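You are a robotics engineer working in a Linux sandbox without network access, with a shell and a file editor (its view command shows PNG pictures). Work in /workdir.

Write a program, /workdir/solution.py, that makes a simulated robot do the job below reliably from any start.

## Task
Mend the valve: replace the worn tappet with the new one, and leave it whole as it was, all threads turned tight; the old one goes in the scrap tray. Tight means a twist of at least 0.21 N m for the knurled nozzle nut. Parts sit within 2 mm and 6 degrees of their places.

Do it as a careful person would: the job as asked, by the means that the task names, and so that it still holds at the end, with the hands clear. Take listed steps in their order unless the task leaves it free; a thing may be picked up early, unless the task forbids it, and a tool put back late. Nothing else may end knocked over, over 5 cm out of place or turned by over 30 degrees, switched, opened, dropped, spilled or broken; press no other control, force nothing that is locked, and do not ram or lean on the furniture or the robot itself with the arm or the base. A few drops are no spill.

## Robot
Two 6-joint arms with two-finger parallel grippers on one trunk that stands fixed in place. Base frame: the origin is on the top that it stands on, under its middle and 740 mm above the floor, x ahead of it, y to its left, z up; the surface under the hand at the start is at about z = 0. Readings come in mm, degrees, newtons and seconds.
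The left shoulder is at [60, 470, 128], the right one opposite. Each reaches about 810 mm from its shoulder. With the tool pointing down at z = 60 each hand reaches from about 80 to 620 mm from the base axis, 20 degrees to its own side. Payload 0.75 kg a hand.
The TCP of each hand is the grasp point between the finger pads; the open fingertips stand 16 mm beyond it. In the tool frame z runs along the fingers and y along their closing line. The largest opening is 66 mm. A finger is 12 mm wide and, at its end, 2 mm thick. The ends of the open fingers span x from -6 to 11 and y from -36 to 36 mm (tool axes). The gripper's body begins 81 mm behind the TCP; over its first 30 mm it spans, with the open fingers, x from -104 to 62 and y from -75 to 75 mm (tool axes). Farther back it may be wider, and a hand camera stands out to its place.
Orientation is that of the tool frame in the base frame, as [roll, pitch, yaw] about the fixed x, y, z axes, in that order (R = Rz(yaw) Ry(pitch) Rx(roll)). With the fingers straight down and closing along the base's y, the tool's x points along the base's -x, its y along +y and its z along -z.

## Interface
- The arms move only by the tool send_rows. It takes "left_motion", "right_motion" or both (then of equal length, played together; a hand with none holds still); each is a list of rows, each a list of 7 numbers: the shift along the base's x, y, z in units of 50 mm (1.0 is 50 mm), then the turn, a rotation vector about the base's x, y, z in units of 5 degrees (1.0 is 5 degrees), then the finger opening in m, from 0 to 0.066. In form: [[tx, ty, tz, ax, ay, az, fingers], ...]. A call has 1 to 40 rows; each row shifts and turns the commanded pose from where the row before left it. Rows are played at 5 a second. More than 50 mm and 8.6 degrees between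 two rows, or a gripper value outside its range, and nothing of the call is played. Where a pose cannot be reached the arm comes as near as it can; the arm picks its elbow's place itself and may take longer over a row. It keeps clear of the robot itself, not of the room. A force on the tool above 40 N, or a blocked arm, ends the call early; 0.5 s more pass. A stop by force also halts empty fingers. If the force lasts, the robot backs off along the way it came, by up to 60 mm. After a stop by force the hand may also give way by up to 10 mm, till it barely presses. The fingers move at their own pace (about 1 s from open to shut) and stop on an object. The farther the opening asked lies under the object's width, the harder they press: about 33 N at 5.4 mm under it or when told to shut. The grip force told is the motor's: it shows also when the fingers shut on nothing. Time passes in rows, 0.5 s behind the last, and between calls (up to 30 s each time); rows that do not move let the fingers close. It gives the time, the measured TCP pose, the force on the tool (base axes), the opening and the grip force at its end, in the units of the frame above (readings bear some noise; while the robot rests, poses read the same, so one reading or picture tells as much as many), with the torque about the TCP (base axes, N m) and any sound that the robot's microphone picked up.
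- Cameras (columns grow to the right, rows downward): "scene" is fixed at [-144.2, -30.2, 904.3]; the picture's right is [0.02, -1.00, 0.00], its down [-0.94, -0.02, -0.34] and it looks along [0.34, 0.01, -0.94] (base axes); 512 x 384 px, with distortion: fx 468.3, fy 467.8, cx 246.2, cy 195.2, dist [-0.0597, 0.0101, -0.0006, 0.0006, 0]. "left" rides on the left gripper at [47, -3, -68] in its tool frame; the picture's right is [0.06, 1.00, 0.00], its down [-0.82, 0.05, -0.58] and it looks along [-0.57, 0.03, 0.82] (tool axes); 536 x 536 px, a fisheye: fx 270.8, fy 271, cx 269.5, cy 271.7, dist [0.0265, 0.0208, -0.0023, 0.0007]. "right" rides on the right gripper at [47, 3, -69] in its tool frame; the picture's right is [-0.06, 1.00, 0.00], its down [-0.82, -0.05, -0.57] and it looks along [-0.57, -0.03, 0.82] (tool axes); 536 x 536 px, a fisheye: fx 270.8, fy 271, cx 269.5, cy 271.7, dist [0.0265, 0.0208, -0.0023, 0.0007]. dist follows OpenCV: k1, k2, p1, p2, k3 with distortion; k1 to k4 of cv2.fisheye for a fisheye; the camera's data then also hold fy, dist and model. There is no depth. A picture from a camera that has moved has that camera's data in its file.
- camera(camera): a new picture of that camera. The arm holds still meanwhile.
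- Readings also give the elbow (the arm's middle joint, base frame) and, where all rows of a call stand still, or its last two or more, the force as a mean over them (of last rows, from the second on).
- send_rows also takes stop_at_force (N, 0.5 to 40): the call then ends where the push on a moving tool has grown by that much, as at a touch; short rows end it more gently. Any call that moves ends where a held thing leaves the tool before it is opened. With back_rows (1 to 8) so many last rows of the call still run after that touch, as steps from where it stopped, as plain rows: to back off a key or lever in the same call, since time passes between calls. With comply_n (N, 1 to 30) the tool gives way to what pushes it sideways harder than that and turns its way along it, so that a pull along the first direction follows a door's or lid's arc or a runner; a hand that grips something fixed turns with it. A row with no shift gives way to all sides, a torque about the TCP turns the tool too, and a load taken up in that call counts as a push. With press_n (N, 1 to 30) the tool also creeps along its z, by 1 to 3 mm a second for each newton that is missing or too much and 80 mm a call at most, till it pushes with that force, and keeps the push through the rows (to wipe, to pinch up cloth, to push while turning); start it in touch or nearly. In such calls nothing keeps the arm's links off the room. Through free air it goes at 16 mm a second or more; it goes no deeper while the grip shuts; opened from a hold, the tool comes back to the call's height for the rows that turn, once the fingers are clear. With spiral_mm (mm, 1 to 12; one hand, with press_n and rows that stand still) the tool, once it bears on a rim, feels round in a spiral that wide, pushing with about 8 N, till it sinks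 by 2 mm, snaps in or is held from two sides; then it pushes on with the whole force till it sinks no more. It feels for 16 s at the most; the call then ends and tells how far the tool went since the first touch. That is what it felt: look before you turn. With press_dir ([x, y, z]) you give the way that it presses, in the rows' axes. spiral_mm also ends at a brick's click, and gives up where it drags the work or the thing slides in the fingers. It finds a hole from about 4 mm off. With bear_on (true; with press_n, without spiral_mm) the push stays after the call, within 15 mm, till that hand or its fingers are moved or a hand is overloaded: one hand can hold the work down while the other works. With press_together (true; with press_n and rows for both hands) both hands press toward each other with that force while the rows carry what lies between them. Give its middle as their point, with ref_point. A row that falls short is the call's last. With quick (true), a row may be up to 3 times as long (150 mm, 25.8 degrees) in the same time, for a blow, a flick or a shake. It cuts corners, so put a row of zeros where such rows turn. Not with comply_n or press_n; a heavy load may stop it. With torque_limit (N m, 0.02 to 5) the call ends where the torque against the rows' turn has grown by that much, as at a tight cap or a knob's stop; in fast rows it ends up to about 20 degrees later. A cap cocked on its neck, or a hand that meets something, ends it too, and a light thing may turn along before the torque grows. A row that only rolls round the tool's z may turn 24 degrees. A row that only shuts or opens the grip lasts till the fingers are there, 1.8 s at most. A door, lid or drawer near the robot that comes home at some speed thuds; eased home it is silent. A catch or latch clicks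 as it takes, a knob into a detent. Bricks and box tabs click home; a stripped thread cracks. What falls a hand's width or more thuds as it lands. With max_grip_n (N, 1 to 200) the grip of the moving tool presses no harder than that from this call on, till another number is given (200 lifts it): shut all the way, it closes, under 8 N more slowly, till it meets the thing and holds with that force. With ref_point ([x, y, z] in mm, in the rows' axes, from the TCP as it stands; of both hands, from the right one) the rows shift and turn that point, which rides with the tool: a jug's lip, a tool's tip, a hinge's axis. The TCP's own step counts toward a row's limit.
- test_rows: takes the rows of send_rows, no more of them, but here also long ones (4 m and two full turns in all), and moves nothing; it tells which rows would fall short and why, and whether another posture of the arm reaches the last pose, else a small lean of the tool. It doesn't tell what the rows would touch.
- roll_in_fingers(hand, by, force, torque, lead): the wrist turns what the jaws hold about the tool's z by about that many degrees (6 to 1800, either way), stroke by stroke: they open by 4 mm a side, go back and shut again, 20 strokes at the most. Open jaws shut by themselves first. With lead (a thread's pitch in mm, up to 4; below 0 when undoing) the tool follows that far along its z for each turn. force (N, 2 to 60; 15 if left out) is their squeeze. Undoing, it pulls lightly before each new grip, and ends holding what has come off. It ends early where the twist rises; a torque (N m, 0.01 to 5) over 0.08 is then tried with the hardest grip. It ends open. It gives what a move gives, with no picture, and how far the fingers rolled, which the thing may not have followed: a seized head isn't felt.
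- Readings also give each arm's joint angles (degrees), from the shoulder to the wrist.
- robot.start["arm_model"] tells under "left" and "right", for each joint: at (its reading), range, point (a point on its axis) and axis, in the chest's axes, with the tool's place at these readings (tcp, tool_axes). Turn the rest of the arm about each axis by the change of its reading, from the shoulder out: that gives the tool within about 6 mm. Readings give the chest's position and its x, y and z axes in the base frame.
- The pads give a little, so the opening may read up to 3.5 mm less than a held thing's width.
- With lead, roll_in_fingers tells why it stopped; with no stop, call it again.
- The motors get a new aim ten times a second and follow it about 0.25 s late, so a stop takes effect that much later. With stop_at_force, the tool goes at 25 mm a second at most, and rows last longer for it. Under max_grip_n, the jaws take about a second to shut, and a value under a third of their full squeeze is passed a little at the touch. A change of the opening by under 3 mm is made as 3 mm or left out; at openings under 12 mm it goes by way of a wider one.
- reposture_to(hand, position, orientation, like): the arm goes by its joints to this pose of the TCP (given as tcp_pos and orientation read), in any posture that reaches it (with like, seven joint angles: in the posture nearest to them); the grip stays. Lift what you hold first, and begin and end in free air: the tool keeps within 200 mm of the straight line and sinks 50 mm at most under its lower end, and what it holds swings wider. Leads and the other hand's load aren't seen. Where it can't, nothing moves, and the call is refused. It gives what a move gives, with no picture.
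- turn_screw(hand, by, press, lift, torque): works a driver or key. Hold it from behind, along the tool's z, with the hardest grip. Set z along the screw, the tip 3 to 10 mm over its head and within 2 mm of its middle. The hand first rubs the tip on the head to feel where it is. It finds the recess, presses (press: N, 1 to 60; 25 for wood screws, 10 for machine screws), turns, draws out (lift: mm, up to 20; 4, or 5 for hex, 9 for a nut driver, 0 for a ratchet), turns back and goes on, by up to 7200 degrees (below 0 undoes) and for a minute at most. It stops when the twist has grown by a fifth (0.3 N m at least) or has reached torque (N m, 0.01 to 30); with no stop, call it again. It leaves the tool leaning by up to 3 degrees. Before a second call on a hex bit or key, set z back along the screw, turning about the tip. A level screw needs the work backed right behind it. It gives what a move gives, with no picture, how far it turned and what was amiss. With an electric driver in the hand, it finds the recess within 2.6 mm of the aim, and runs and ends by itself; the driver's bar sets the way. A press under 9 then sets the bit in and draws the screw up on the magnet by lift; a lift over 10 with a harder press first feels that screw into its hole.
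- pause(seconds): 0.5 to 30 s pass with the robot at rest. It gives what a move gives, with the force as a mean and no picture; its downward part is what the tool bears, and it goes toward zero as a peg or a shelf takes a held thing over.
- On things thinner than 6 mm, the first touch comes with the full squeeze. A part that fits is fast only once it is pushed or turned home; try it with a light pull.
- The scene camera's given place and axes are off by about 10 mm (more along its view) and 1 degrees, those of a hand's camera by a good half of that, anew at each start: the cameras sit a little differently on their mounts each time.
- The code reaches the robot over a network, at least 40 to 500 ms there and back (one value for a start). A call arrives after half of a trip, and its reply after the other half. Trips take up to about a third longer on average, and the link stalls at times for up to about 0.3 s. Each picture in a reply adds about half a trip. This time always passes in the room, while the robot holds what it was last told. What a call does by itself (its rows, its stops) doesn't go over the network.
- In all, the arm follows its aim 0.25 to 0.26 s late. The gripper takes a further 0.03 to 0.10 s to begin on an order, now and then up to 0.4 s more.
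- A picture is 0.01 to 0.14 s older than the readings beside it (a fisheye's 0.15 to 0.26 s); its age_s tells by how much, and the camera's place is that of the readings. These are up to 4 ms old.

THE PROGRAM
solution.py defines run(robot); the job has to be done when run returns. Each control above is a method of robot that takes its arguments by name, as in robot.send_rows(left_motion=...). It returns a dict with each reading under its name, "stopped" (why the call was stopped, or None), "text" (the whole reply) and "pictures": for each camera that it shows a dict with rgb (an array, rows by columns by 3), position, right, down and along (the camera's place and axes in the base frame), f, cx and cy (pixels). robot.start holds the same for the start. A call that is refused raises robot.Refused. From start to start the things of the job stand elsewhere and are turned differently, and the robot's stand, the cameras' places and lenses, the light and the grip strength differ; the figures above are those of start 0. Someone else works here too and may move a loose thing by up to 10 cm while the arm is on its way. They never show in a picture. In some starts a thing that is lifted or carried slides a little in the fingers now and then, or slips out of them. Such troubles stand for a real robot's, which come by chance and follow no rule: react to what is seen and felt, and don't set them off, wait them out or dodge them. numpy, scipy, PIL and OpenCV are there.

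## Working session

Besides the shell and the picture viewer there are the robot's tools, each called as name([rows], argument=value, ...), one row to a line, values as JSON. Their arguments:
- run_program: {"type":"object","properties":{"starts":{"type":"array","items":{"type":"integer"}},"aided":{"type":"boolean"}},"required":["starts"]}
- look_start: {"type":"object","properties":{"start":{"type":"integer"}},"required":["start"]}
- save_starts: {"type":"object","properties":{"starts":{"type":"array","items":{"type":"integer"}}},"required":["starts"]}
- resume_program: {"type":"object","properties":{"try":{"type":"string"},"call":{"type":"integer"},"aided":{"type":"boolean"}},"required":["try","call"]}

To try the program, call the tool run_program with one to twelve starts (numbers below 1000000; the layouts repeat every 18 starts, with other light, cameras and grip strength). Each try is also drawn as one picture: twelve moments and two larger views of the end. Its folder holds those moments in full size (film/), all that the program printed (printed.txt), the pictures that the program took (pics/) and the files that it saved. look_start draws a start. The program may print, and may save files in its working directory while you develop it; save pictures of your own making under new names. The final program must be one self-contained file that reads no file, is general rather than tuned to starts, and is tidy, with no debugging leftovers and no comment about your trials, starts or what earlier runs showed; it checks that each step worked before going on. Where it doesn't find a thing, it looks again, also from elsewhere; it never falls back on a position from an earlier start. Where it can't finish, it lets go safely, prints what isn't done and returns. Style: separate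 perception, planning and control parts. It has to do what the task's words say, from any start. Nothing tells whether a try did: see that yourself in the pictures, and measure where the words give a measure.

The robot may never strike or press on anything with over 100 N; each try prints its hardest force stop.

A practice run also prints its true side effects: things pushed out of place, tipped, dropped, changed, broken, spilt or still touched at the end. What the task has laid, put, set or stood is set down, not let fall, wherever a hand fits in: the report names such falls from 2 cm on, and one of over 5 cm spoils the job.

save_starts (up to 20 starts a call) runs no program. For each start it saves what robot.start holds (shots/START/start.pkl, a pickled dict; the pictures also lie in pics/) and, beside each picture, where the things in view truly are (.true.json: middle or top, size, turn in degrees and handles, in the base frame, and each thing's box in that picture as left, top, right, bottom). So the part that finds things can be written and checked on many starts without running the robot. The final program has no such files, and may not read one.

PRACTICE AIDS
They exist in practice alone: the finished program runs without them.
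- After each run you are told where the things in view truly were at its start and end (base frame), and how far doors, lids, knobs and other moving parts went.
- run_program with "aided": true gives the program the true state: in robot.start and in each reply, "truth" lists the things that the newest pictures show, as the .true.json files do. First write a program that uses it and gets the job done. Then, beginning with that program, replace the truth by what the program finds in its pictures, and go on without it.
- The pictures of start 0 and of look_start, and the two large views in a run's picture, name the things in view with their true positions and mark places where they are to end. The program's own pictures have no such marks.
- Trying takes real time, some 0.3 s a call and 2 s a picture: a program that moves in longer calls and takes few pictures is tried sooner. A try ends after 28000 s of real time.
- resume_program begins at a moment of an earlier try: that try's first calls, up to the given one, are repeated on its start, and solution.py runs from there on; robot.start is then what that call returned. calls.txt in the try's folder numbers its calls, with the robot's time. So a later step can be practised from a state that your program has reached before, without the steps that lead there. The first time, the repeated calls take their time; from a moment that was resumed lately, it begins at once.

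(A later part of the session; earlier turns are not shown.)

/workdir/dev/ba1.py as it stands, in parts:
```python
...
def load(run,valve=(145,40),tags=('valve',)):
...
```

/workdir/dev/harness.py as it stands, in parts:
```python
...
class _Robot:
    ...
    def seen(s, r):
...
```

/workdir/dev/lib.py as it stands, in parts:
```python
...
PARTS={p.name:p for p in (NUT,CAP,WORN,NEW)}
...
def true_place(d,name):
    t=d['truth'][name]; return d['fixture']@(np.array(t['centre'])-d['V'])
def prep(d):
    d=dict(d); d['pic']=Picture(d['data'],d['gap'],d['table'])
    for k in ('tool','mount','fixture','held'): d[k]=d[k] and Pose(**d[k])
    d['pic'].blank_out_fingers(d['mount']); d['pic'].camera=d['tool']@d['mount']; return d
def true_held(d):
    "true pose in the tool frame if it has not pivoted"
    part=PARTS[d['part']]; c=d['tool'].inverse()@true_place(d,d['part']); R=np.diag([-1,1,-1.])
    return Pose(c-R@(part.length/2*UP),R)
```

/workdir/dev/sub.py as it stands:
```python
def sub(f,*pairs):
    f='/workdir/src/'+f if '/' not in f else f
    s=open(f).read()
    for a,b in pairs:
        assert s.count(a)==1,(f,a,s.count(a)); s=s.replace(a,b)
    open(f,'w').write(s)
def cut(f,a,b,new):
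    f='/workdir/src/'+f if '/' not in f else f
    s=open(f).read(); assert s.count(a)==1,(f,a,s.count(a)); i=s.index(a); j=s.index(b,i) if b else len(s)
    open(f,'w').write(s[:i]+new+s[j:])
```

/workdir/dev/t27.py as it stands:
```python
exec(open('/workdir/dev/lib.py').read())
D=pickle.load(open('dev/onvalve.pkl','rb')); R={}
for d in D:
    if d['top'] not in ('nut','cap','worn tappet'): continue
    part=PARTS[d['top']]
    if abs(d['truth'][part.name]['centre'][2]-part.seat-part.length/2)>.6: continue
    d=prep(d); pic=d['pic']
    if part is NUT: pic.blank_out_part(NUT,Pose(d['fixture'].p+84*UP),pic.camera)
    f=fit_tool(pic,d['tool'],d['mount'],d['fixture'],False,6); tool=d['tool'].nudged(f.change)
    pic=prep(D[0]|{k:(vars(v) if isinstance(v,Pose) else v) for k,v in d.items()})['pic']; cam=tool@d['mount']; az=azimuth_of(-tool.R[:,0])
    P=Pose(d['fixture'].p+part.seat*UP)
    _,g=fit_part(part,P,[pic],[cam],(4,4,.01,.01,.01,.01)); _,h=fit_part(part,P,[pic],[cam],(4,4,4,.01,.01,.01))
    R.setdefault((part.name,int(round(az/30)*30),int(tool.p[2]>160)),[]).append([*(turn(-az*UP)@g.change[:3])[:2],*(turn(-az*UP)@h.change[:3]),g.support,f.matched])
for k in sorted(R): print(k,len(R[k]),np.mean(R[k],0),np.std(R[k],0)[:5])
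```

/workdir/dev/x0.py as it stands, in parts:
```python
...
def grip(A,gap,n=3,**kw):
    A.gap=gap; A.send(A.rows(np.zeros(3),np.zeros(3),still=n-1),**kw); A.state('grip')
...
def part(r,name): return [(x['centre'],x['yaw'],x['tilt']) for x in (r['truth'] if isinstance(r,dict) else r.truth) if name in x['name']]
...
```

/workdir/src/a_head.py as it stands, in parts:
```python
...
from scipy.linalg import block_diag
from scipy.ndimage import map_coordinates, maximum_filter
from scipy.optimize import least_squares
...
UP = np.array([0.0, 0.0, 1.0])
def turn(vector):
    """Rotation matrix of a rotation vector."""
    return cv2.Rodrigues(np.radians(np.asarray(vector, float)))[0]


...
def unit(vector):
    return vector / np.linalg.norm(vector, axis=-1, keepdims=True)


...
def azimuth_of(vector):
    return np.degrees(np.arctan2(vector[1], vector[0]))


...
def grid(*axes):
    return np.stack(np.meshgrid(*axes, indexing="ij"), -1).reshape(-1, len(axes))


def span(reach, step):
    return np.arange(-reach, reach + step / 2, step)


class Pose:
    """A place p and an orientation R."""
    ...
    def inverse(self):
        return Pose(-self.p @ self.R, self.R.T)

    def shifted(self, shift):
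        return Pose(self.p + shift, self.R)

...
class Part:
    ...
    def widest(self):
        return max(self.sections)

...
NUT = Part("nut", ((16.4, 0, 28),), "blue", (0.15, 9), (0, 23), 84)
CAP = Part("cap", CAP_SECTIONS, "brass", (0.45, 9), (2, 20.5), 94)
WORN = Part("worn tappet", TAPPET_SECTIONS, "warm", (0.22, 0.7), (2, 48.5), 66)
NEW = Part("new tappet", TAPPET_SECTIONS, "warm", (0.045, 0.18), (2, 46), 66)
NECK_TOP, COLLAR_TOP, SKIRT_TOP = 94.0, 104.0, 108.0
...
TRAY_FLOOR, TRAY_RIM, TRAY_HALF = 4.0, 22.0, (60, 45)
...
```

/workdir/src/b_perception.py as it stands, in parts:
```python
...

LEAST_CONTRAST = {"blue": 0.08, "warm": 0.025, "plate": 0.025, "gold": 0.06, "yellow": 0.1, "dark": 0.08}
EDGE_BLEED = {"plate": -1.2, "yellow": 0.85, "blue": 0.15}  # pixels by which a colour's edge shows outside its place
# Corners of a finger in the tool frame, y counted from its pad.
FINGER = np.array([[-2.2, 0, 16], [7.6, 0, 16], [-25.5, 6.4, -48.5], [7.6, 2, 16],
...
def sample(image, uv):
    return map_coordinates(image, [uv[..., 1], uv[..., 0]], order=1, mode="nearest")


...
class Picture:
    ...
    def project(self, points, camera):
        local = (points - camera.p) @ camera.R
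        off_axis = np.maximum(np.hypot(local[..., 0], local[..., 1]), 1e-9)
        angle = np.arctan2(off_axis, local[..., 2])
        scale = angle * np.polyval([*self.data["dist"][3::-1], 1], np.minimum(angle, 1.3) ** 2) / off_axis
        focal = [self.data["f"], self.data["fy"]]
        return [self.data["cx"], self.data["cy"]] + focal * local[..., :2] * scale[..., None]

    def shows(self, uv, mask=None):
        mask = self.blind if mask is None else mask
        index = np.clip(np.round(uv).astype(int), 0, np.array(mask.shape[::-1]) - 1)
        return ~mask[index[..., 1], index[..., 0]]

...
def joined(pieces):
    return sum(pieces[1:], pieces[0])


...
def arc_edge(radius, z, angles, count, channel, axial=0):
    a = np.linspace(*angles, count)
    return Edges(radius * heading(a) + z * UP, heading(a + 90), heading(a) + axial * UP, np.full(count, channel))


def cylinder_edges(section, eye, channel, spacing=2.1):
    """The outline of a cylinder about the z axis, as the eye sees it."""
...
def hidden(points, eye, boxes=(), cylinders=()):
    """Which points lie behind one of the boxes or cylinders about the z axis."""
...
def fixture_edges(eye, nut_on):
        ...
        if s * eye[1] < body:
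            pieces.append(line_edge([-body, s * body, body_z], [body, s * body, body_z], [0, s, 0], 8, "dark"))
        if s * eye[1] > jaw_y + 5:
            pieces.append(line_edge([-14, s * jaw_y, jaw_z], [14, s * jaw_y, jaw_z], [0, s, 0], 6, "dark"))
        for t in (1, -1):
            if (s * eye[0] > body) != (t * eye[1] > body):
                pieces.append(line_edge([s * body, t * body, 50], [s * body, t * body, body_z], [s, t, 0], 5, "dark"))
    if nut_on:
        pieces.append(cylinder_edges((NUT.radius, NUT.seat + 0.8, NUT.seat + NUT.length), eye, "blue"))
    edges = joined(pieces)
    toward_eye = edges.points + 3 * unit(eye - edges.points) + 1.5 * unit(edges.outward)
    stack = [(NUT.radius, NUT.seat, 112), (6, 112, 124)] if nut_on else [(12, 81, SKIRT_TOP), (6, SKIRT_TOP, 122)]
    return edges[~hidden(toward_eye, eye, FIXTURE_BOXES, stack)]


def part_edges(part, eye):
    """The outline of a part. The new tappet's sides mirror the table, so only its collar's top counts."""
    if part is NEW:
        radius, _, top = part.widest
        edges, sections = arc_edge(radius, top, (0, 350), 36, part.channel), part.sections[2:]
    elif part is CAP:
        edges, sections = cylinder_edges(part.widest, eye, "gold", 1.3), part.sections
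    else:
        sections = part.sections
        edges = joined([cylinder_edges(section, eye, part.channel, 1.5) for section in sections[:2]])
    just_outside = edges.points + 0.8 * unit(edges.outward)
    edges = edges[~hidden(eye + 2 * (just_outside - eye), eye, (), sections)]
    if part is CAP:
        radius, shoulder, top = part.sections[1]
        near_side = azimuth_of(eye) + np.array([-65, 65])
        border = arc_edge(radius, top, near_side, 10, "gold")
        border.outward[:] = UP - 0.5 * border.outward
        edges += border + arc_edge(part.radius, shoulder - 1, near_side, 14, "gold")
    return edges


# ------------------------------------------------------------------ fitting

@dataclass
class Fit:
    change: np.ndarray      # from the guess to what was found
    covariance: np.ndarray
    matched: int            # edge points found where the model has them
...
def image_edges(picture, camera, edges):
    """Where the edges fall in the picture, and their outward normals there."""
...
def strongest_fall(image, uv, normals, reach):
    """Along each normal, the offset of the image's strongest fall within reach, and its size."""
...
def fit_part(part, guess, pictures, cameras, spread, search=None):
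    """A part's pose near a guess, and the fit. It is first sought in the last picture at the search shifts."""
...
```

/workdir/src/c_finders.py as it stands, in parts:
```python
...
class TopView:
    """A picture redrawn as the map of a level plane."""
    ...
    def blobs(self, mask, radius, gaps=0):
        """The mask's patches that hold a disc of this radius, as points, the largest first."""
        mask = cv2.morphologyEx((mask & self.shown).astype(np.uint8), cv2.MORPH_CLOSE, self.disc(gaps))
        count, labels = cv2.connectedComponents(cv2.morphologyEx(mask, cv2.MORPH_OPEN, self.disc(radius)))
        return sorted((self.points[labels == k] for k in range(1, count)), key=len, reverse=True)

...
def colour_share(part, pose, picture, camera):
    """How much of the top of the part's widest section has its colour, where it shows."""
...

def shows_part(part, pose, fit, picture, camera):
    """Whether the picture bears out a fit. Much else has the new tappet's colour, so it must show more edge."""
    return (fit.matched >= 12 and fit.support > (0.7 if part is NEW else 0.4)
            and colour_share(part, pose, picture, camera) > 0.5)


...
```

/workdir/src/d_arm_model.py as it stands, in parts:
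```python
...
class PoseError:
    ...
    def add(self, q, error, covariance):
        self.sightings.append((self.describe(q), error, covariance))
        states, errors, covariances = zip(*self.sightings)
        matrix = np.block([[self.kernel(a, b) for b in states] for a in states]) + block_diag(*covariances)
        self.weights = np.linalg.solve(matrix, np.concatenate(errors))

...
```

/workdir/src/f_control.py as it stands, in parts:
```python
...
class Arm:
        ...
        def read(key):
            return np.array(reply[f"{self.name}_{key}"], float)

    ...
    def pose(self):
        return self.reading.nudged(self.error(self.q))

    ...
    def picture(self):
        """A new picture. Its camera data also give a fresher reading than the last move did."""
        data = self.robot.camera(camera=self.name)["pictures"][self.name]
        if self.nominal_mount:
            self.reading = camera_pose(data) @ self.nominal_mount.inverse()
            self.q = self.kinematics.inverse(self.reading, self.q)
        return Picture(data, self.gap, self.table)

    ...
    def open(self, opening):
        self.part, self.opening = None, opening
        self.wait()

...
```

View /workdir/view/a.png

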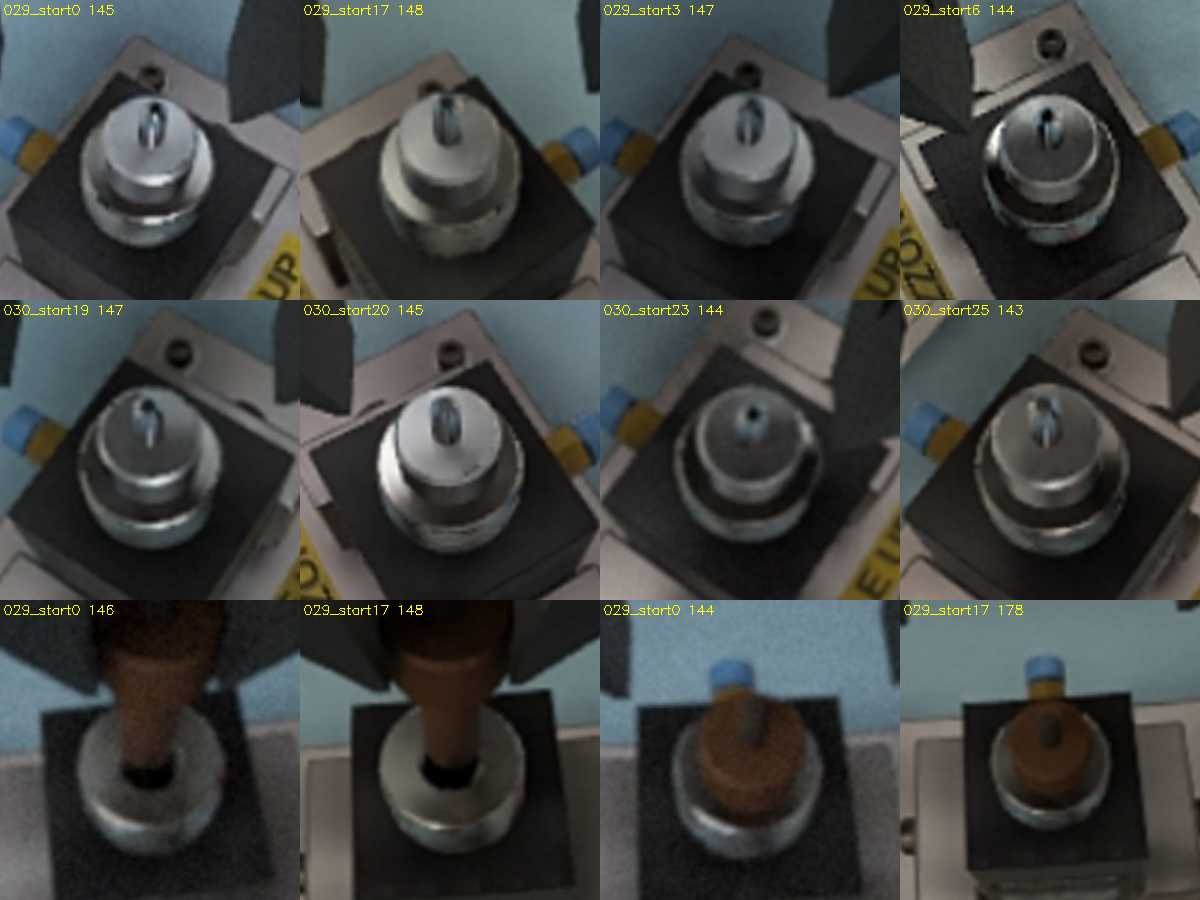

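```bash
cd /workdir && cat > dev/t31.py <<'E'
exec(open('/workdir/dev/lib.py').read())
warnings.simplefilter('ignore')
H=pickle.load(open('dev/held.pkl','rb')); V=pickle.load(open('dev/onvalve.pkl','rb'))
name=sys.argv[1]; part=PARTS[name]; seen={}; S=[]; O=[]
for d in H:
    if d['part']!=name: continue
    k=seen[d['run']]=seen.get(d['run'],0)+1
    if k>3: continue
    d=prep(d)
    if abs(d['truth'][name]['tilt']-(180-d['tool'].tilt))>1.2: continue
    P=true_held(d); P.p[1]=0; S.append((d['pic'],P.inverse()@d['mount']))
for d in V:
    if d['top']==name and abs(d['truth'][name]['centre'][2]-part.seat-part.length/2)<.6:
        d=prep(d); O.append((d['pic'],Pose(d['fixture'].p+part.seat*UP).inverse()@d['pic'].camera))
def arc(r,z,a,b,ch,out=1,ax=0):
    def f(eye):
        E=arc_edge(r,z,azimuth_of(eye)+np.array([a,b]),8,ch,ax); E.outward[:,:2]*=out; return E
    return f
def both(*a,**k):
    f=arc(*a,**k); g=arc(a[0],a[1],-a[2],-a[3],*a[4:],**k); return lambda e:f(e)+g(e)
G={'cap':dict(farside=both(10.4,14,85,125,'gold'),far=both(10.4,14,115,140,'gold'),bottom=arc(10.4,0,-35,35,'gold'),botside=both(10.4,0,45,65,'gold'),rim=arc(10.4,13,-35,35,'gold'),border=arc(5.25,20.8,-40,40,'gold',-1),
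   bfarside=both(10.4,14,85,125,'brass'),bfar=both(10.4,14,115,140,'brass'),bbottom=arc(10.4,0,-35,35,'brass'),bbotside=both(10.4,0,45,65,'brass'),bborder=arc(5.25,20.8,-40,40,'brass',-1),tip=arc(.8,30,150,210,'dark')),
 'nut':dict(far=arc(16.55,28.9,150,210,'blue'),farside=both(16.55,28.9,90,130,'blue'),bottom=arc(16.55,1.3,-35,35,'blue'),botside=both(16.55,1.3,45,65,'blue'),hnear=arc(6.1,28.5,-40,40,'blue',-1),hside=both(6.1,28.5,65,100,'blue',-1),hfar=arc(6.1,28.5,140,220,'blue',-1))}[name]
LEAST_CONTRAST['brass']=.15
for title,SS in (('hand',S),('valve',O)):
  print(title,len(SS)); A={}
  for g,f in G.items():
    R=[]
    for pic,c in SS:
        E=f(c.p); uv,n=image_edges(pic,c,E); ok=pic.shows(uv)
        o,fall=strongest_fall(pic.channels[E.channels[0]],uv,n,5); ok&=fall>LEAST_CONTRAST[E.channels[0]]
        dx=((pic.project(E.points-unit(c.p*[1,1,0]),c)-uv)*n).sum(1)
        R.append((np.median(o[ok]) if ok.sum()>2 else np.nan,ok.mean(),np.median(fall),dx.mean()))
    A[g]=np.array(R)
  for g,R in A.items():
    m=R[:,0]/R[:,3]; others=np.nanmedian([ (B[:,0]-np.nanmean(B[:,0]))/B[:,3] for k,B in A.items() if k!=g and abs(B[:,3].mean())>1.2],0)
    print(f'  {g:9s} off {np.nanmean(R[:,0]):5.2f}px sd {np.nanstd(R[:,0]):.2f} found {R[:,1].mean():.2f} fall {R[:,2].mean():.2f} px/mm {R[:,3].mean():5.2f}  as-shift {np.nanmean(m):5.2f} sd vs others {np.nanstd(m-others):.2f}')
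E
python3 dev/t31.py cap; python3 dev/t31.py nut
```

```text
hand 36
  farside   off  0.59px sd 0.90 found 0.15 fall 0.12 px/mm  0.69  as-shift  0.85 sd vs others 1.16
  far       off  1.16px sd 0.98 found 0.53 fall 0.11 px/mm  1.57  as-shift  0.74 sd vs others 0.48
  bottom    off -1.31px sd 0.82 found 0.70 fall 0.08 px/mm -2.44  as-shift  0.53 sd vs others 0.16
  botside   off -0.41px sd 1.34 found 0.60 fall 0.08 px/mm -1.55  as-shift  0.26 sd vs others 0.95
  rim       off  0.10px sd 1.75 found 0.91 fall 0.16 px/mm -2.72  as-shift -0.05 sd vs others 0.63
  border    off  3.30px sd 1.21 found 0.80 fall 0.13 px/mm  2.68  as-shift  1.23 sd vs others 0.23
  bfarside  off -0.62px sd 0.57 found 0.19 fall 0.32 px/mm  0.69  as-shift -0.91 sd vs others 0.56
  bfar      off -0.01px sd 0.76 found 0.74 fall 0.39 px/mm  1.57  as-shift -0.01 sd vs others 0.23
  bbottom   off -1.69px sd 0.84 found 0.43 fall 0.15 px/mm -2.44  as-shift  0.69 sd vs others 0.13
  bbotside  off -2.31px sd 1.63 found 0.05 fall 0.10 px/mm -1.55  as-shift  1.45 sd vs others 1.32
  bborder   off  1.09px sd 1.18 found 0.99 fall 0.37 px/mm  2.68  as-shift  0.40 sd vs others 0.14
  tip       off  2.56px sd 1.54 found 0.98 fall 0.47 px/mm  2.71  as-shift  0.94 sd vs others 0.38
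valve 31
  farside   off  0.82px sd 0.36 found 1.00 fall 0.26 px/mm  0.54  as-shift  1.53 sd vs others 0.34
  far       off  0.72px sd 0.57 found 1.00 fall 0.22 px/mm  1.24  as-shift  0.58 sd vs others 0.22
  bottom    off -0.79px sd 2.45 found 0.60 fall 0.09 px/mm -1.86  as-shift  0.52 sd vs others 1.67
  botside   off -3.08px sd 2.00 found 0.76 fall 0.18 px/mm -1.17  as-shift  2.66 sd vs others 1.71
  rim       off  0.58px sd 0.83 found 1.00 fall 0.22 px/mm -2.03  as-shift -0.29 sd vs others 0.19
  border    off  0.82px sd 1.03 found 0.98 fall 0.20 px/mm  2.04  as-shift  0.40 sd vs others 0.27
  bfarside  off  1.11px sd 0.56 found 1.00 fall 0.31 px/mm  0.54  as-shift  2.09 sd vs others 1.08
  bfar      off -0.15px sd 0.91 found 0.99 fall 0.38 px/mm  1.24  as-shift -0.11 sd vs others 0.60
  bbottom   off -1.90px sd 0.75 found 0.43 fall 0.15 px/mm -1.86  as-shift  1.08 sd vs others 0.48
  bbotside  off -2.44px sd 1.14 found 0.77 fall 0.21 px/mm -1.17  as-shift  2.07 sd vs others 0.82
  bborder   off -0.46px sd 0.94 found 1.00 fall 0.41 px/mm  2.04  as-shift -0.23 sd vs others 0.23
  tip       off  1.69px sd 2.16 found 0.96 fall 0.26 px/mm  2.17  as-shift  0.77 sd vs others 0.85
hand 32
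  far       off -0.10px sd 1.07 found 1.00 fall 0.24 px/mm  2.07  as-shift -0.05 sd vs others 0.31
  farside   off -0.53px sd 0.84 found 0.47 fall 0.15 px/mm  0.91  as-shift -0.58 sd vs others 0.57
  bottom    off -0.74px sd 0.82 found 0.99 fall 0.22 px/mm -2.53  as-shift  0.29 sd vs others 0.29
  botside   off -0.26px sd 0.50 found 0.95 fall 0.26 px/mm -1.57  as-shift  0.17 sd vs others 0.38
  hnear     off  0.04px sd 1.39 found 0.91 fall 0.13 px/mm  2.81  as-shift  0.01 sd vs others 0.30
  hside     off  0.10px sd 0.59 found 0.59 fall 0.09 px/mm  0.45  as-shift  0.22 sd vs others 1.28
  hfar      off -3.17px sd 1.26 found 0.21 fall 0.07 px/mm -2.36  as-shift  1.41 sd vs others 0.26
valve 50
  far       off -0.94px sd 0.26 found 1.00 fall 0.21 px/mm  1.86  as-shift -0.51 sd vs others 0.17
  farside   off -0.80px sd 0.19 found 1.00 fall 0.26 px/mm  0.74  as-shift -1.07 sd vs others 0.22
  bottom    off  0.06px sd 0.16 found 0.93 fall 0.13 px/mm -1.90  as-shift -0.03 sd vs others 0.16
  botside   off  0.42px sd 0.45 found 0.83 fall 0.12 px/mm -1.18  as-shift -0.35 sd vs others 0.37
  hnear     off -0.57px sd 0.31 found 1.00 fall 0.15 px/mm  2.14  as-shift -0.27 sd vs others 0.16
  hside     off -0.78px sd 0.45 found 0.99 fall 0.18 px/mm  0.32  as-shift -2.45 sd vs others 1.40
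  hfar      off  0.16px sd 1.26 found 0.92 fall 0.15 px/mm -1.95  as-shift -0.09 sd vs others 0.66
```

```bash
cd /workdir && cp -r src dev/src_ctx4 && cat > /tmp/e.py <<'E'
exec(open('dev/sub.py').read())
sub('b_perception.py',
('''LEAST_CONTRAST = {"blue": 0.08, "warm": 0.025, "plate": 0.025, "gold": 0.06, "yellow": 0.1, "dark": 0.08}
EDGE_BLEED = {"plate": -1.2, "yellow": 0.85, "blue": 0.15}  # pixels by which a colour's edge shows outside its place
''','''LEAST_CONTRAST = {"blue": 0.08, "warm": 0.025, "plate": 0.025, "gold": 0.06, "brass": 0.15, "yellow": 0.1, "dark": 0.08}
# Pixels by which a colour's edge shows outside its place.
EDGE_BLEED = {"plate": -1.2, "yellow": 0.85, "gold": 0.7, "blue": 0.15}
# The nut's and the cap's outlines within their chamfers, as cylinders.
NUT_OUTLINE, CAP_OUTLINE = (16.4, 1.1, 28.5), (10.4, 2.0, 14.0)
'''),
('''        pieces.append(cylinder_edges((NUT.radius, NUT.seat + 0.8, NUT.seat + NUT.length), eye, "blue"))
''','''        pieces.append(cylinder_edges(np.add(NUT_OUTLINE, (0, NUT.seat, NUT.seat)), eye, "blue"))
'''))
cut('b_perception.py','def part_edges(','# ------------------------------------------------------------------ fitting','''def part_edges(part, eye):
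    """The edges by which a part is known. The new tappet's sides mirror the table, so only its collar's top counts."""
    sections = part.sections
    if part is NEW:
        edges, sections = arc_edge(part.radius, part.widest[2], (0, 350), 36, part.channel), sections[2:]
    elif part is WORN:
        edges = joined([cylinder_edges(section, eye, part.channel, 1.5) for section in sections[:2]])
    elif part is CAP:
        edges = cylinder_edges(CAP_OUTLINE, eye, "gold", 1.3)
    else:
        edges = cylinder_edges(NUT_OUTLINE, eye, part.channel, 1.5)
    just_outside = edges.points + 1.2 * unit(edges.outward)
    edges = edges[~hidden(eye + 2 * (just_outside - eye), eye, (), sections[part in (NUT, CAP):])]

    def near_arc(radius, z, half, count, channel, inward):
        arc = arc_edge(radius, z, azimuth_of(eye) + np.array([-half, half]), count, channel)
        arc.outward[:] = UP - arc.outward if inward else arc.outward
        return arc

    if part is CAP and eye[2] > part.length:  # where the brass meets the steel tip, and the shoulder's rim
        edges += near_arc(5.25, 21.0, 65, 12, "brass", True) + near_arc(part.radius, 13.2, 65, 10, "gold", False)
    if part is NUT and eye[2] > part.length:  # the hole in its top
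        edges += near_arc(6.2, 28.3, 75, 16, part.channel, True)
    return edges


''')
E
python3 /tmp/e.py; cat > dev/t32.py <<'E'
exec(open('/workdir/dev/lib.py').read())
H=pickle.load(open('dev/held.pkl','rb')); rng=np.random.default_rng(0)
for name in sys.argv[1:]:
  part=PARTS[name]; seen={}; R=[]
  for d in H:
    if d['part']!=name: continue
    k=seen[d['run']]=seen.get(d['run'],0)+1
    d=prep(d); P=true_held(d); P.p[1]=0
    if k>3 or abs(d['truth'][name]['tilt']-(180-d['tool'].tilt))>1.2: continue
    row=[]
    for sz,st in ((.01,.01),(.8,1.5),(5,5)):
        G=P.shifted([1.5,0,0]); pose,f=fit_part(part,G,[d['pic']],[d['mount']],(2,.4,sz,.4,st,.1),grid(span(5,1),[0],[0]))
        row+=[*(pose.p-P.p)[[0,2]],f.change[4]]
    R.append(row+[f.matched,f.support])
  print(name,len(R)); print(np.mean(R,0)); print(np.std(R,0), np.min(R,0)[-2:])
E
python3 dev/t32.py nut cap "new tappet" "worn tappet"; python3 dev/t27.py
```

```text
nut 32
[-0.27 -0.   -0.   -0.13 -0.31 -0.26 -0.12 -0.34 -0.3  59.91  0.91]
[0.41 0.   0.   0.31 0.38 0.48 0.32 0.41 0.52 2.74 0.04] [55.    0.86]
cap 36
[-0.2  -0.    0.    0.12 -0.31  0.51  0.46 -1.14  0.16 27.39  0.61]
[0.39 0.   0.   0.31 0.27 0.54 0.4  0.97 0.68 4.77 0.1 ] [15.    0.35]
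new tappet 28
[-0.06  0.    0.    0.22  0.03  0.43  1.51 -0.52  1.87 13.61  0.87]
[0.56 0.   0.   0.55 0.16 0.37 0.41 0.71 0.94 1.68 0.12] [11.    0.61]
worn tappet 13
[-0.22  0.   -0.   -0.65  0.28 -0.9  -1.15  1.45 -0.62 28.08  0.86]
[0.36 0.   0.   0.34 0.08 0.38 0.43 0.53 0.56 3.   0.08] [23.    0.72]
('cap', 0, 0) 23 [ -0.35   0.23  -0.61   0.25   0.61   0.65 103.22] [0.38 0.58 0.42 0.59 0.5 ]
('cap', 0, 1) 8 [ -0.2    0.16  -0.05   0.16  -0.36   0.65 110.  ] [0.36 0.38 0.48 0.38 0.67]
('nut', -90, 0) 16 [ 0.1  -0.02 -0.03 -0.04  0.27  0.86 86.5 ] [0.16 0.06 0.12 0.05 0.27]
('nut', 0, 0) 5 [-0.09  0.17 -0.51  0.12  0.92  0.85 91.8 ] [0.39 0.33 0.33 0.29 0.2 ]
('nut', 30, 0) 13 [-0.18  0.07 -0.46  0.04  0.61  0.78 96.77] [0.5  0.2  0.41 0.18 0.26]
('nut', 90, 0) 16 [-0.    0.03 -0.13  0.02  0.31  0.85 94.75] [0.2  0.03 0.13 0.03 0.28]
('worn tappet', 0, 0) 13 [  0.15  -0.19   0.07  -0.2    0.26   0.62 101.85] [0.31 0.21 0.55 0.22 1.15]
('worn tappet', 0, 1) 6 [  0.25  -0.23   0.3   -0.24  -0.11   0.75 110.5 ] [0.76 0.18 0.84 0.18 1.36]
```

```bash
cd /workdir && cat > /tmp/e.py <<'E'
exec(open('dev/sub.py').read())
cut('c_finders.py','def shows_part(',None,'''def shows_part(part, pose, fit, picture, camera, support=0.4):
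    """Whether the picture bears out a fit."""
    return fit.matched >= 10 and fit.support > support and colour_share(part, pose, picture, camera) > 0.5


def find_upright(part, picture, guess, expected=False):
    """The pose of the part if it stands upright near the guessed place, else None."""
    pose, fit = fit_part(part, Pose(guess), [picture], [picture.camera], (6, 6, 0.7, 0.3, 0.3, 0.1),
                         grid(span(4, 1), span(4, 1), [0]))
    easily_mistaken = part is NEW and not (expected and np.linalg.norm(pose.p - guess) < 4)
    return pose if shows_part(part, pose, fit, picture, picture.camera, 0.7 if easily_mistaken else 0.4) else None


def find_in_hand(part, picture, mount, grasped):
    """The pose of a held part in the tool frame: as it was grasped, unless it has clearly slid or swung."""
    best, best_fit = fit_part(part, grasped, [picture], [mount], (2, 0.4, 0.8, 0.4, 1.5, 0.1),
                              grid(span(4, 1), [0], [0]))
    if best_fit.support < 0.8:
        needed = 1.25 * best_fit.matched + 4
        for swung in span(24, 12):
            guess = Pose(R=turn([0, swung, 0])) @ grasped
            pose, fit = fit_part(part, guess, [picture], [mount], (6, 0.4, 10, 0.4, 6, 0.1),
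                                 grid(span(8, 1), [0], np.arange(-2, 18, 1.5)))
            if fit.matched > needed and shows_part(part, pose, fit, picture, mount, 0.6):
                best, best_fit, needed = pose, fit, fit.matched
    return best if shows_part(part, best, best_fit, picture, mount) else None


def find_on_valve(part, picture, seat):
    """The pose of the part if it is on the valve, else None. A tappet is known by the black bore that it hides."""
    if part in (WORN, NEW):
        bore = (seat * [1, 1, 0] + NECK_TOP * UP) + grid(span(1.5, 0.5), span(1.5, 0.5), [0])
        brightness = -sample(picture.channels["dark"], picture.project(bore, picture.camera))
        return Pose(seat) if np.median(brightness) > BORE_BRIGHTNESS else None
    pose, fit = fit_part(part, Pose(seat), [picture], [picture.camera], (0.3, 0.3, 20, 0.5, 0.5, 0.1),
                         grid([0], [0], np.arange(-2, 26)))
    return pose if shows_part(part, pose, fit, picture, picture.camera) else None


def tray_content(picture, tray):
    """The area of the largest thing that shows in the tray."""
    view = TopView(picture, TRAY_FLOOR + 4, tray.pose.p[:2], (80, 80), 1.0)
    inside = np.all(np.abs(tray.pose.inverse() @ view.points)[..., :2] < np.subtract(TRAY_HALF, 2), axis=-1)
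    red = (view["red"] > 0.25) | ~view.shown
    enclosed = binary_fill_holes(red) & ~red
    return max((len(blob) for blob in view.blobs(inside & enclosed, 2)), default=0)
''')
sub('a_head.py',('import map_coordinates','import binary_fill_holes, map_coordinates'))
sub('b_perception.py',('# Corners of a finger','BORE_BRIGHTNESS = 0.13\n# Corners of a finger'))
E
python3 /tmp/e.py; cat > dev/t33.py <<'E'
exec(open('/workdir/dev/lib.py').read())
import time
H=pickle.load(open('dev/held.pkl','rb')); first={}
for d in H:
    part=PARTS[d['part']]; d=prep(d); T=true_held(d); key=(d['run'],part.name,d['call']>150)
    G=first.setdefault(key,Pose((part.grip[0],0,part.grip[1]),np.diag([-1,1,-1.])))
    t=time.time(); P=find_in_hand(part,d['pic'],d['mount'],G); t=time.time()-t
    c=d['tool'].inverse()@true_place(d,part.name)
    if P is None: print(d['run'],d['i'],part.name,'NONE',(T.p-G.p).round(1),d['truth'][part.name]['tilt']); continue
    e=P@(part.length/2*UP)-c; tl=(d['tool']@P).tilt-d['truth'][part.name]['tilt']
    if abs(e).max()>1.8 or abs(tl)>2.5 or abs(T.p-G.p).max()>3.5 or d['truth'][part.name]['tilt']>6: print(d['run'],d['i'],part.name,'moved',(T.p-G.p).round(1),d['truth'][part.name]['tilt'],'err',e.round(1),round(tl,1),round(t,2))
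print(len(H))
V=pickle.load(open('dev/onvalve.pkl','rb')); R={}
for d in V:
    d=prep(d); part=PARTS[d['top']]; seat=d['fixture'].p+part.seat*UP
    if part in (NEW,WORN):
        bore=(seat*[1,1,0]+94*UP)+grid(span(1.5,.5),span(1.5,.5),[0]); v=np.median(-sample(d['pic'].channels['dark'],d['pic'].project(bore,d['pic'].camera)))
    else:
        P=find_on_valve(part,d['pic'],seat); v=P.p[2]-(d['truth'][part.name]['centre'][2]-part.length/2) if P else np.nan
    R.setdefault(part.name,[]).append(v)
for k,v in R.items(): print(k,len(v),np.isnan(v).sum(),np.nanpercentile(v,[0,10,50,90,100]))
v=[]
for d in H:
    if d['part']=='worn tappet':
        d=prep(d); bore=(d['fixture'].p+94*UP)+grid(span(1.5,.5),span(1.5,.5),[0]); v.append(np.median(-sample(d['pic'].channels['dark'],d['pic'].project(bore,d['pic'].camera))))
print(np.sort(v))
E
python3 dev/t33.py
```

```text
029_start17 7 cap moved [-1.6 -0.4 -0.1] 4 err [-3.3  0.3  6.2] 2.6 0.07
030_start20 2 nut moved [-0.5 -0.1 14.1] 7 err [-0.1  0.3 -0.1] 0.1 0.07
030_start20 33 nut moved [-1.1  0.1 -0.8] 7 err [-1.1  0.2  0.3] -5.1 0.06
030_start20 34 nut moved [ 0.   0.1 -1.7] 10 err [-2.8  0.2  1.8] -7.7 0.06
030_start20 35 nut moved [-0.1  0.6 -2.4] 21 err [ 0.  -0.4 -0.1] 0.3 0.06
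030_start20 36 nut moved [ 0.1  0.3 -2.6] 18 err [-0.2 -0.1  0.1] -0.1 0.06
030_start20 37 nut moved [ 0.5 -0.2 -2.4] 21 err [-0.1  0.2 -0.3] -2.3 0.07
030_start20 38 nut moved [ 0.5 -0.6 -2.5] 21 err [ 0.   0.6 -0.3] -2.0 0.07
030_start20 39 nut moved [ 0.2  0.5 -2.8] 22 err [ 0.2 -0.5  0.1] -2.4 0.06
030_start20 40 nut moved [ 1.2 -0.4 -3.2] 22 err [ 0.8  0.4 -0.2] -6.7 0.06
030_start20 41 nut moved [ 0.6 -0.  -3.2] 25 err [ 1.4 -0.  -0.2] -7.3 0.06
030_start23 12 worn tappet moved [ 0.7  0.5 -2.3] 2 err [-1.2 -0.5  2.4] 0.5 0.01
030_start23 25 cap moved [ 0.  -0.2  1.7] 3 err [ 0.2  0.3 -1.9] -0.9 0.06
030_start25 7 cap moved [-0.3  0.4 -2.7] 2 err [-1.8 -0.2  2.4] 0.4 0.06
030_start26 7 cap moved [ 0.5 -0.6 -2.1] 2 err [-1.1  0.4  1.9] 0.4 0.07
030_start26 12 worn tappet moved [ 1.3 -1.1 -2.1] 3 err [-1.5  1.   2.4] -0.4 0.06
030_start27 31 cap NONE [-2.9  0.6  0.2] 1
030_start32 12 worn tappet moved [ 2.2 -0.5 -2.8] 3 err [-2.1  0.2  3. ] 0.1 0.01
030_start32 18 new tappet moved [ 0.4 -0.   2.1] 0 err [ 0.3  0.  -1.8] 0.8 0.04
030_start32 19 new tappet moved [-0.7  0.6  1.6] 1 err [-8.2 -0.2  5.2] 19.9 0.04
030_start32 28 cap moved [-1.  -0.1  1.6] 2 err [ 0.7 -0.  -2. ] -0.3 0.06
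030_start32 33 cap moved [-0.9  0.5  1.4] 1 err [ 0.5 -0.5 -2. ] -0.3 0.06
156
nut 54 0 [-0.53 -0.46 -0.27  0.14  0.44]
cap 31 0 [-1.35 -1.01 -0.01  0.94  1.22]
worn tappet 19 0 [0.15 0.21 0.3  0.35 0.35]
new tappet 12 0 [0.39 0.42 0.65 1.09 1.32]
[0.15 0.19 0.2  0.2  0.21 0.21 0.21 0.21 0.25 0.25 0.25 0.25 0.29]
```

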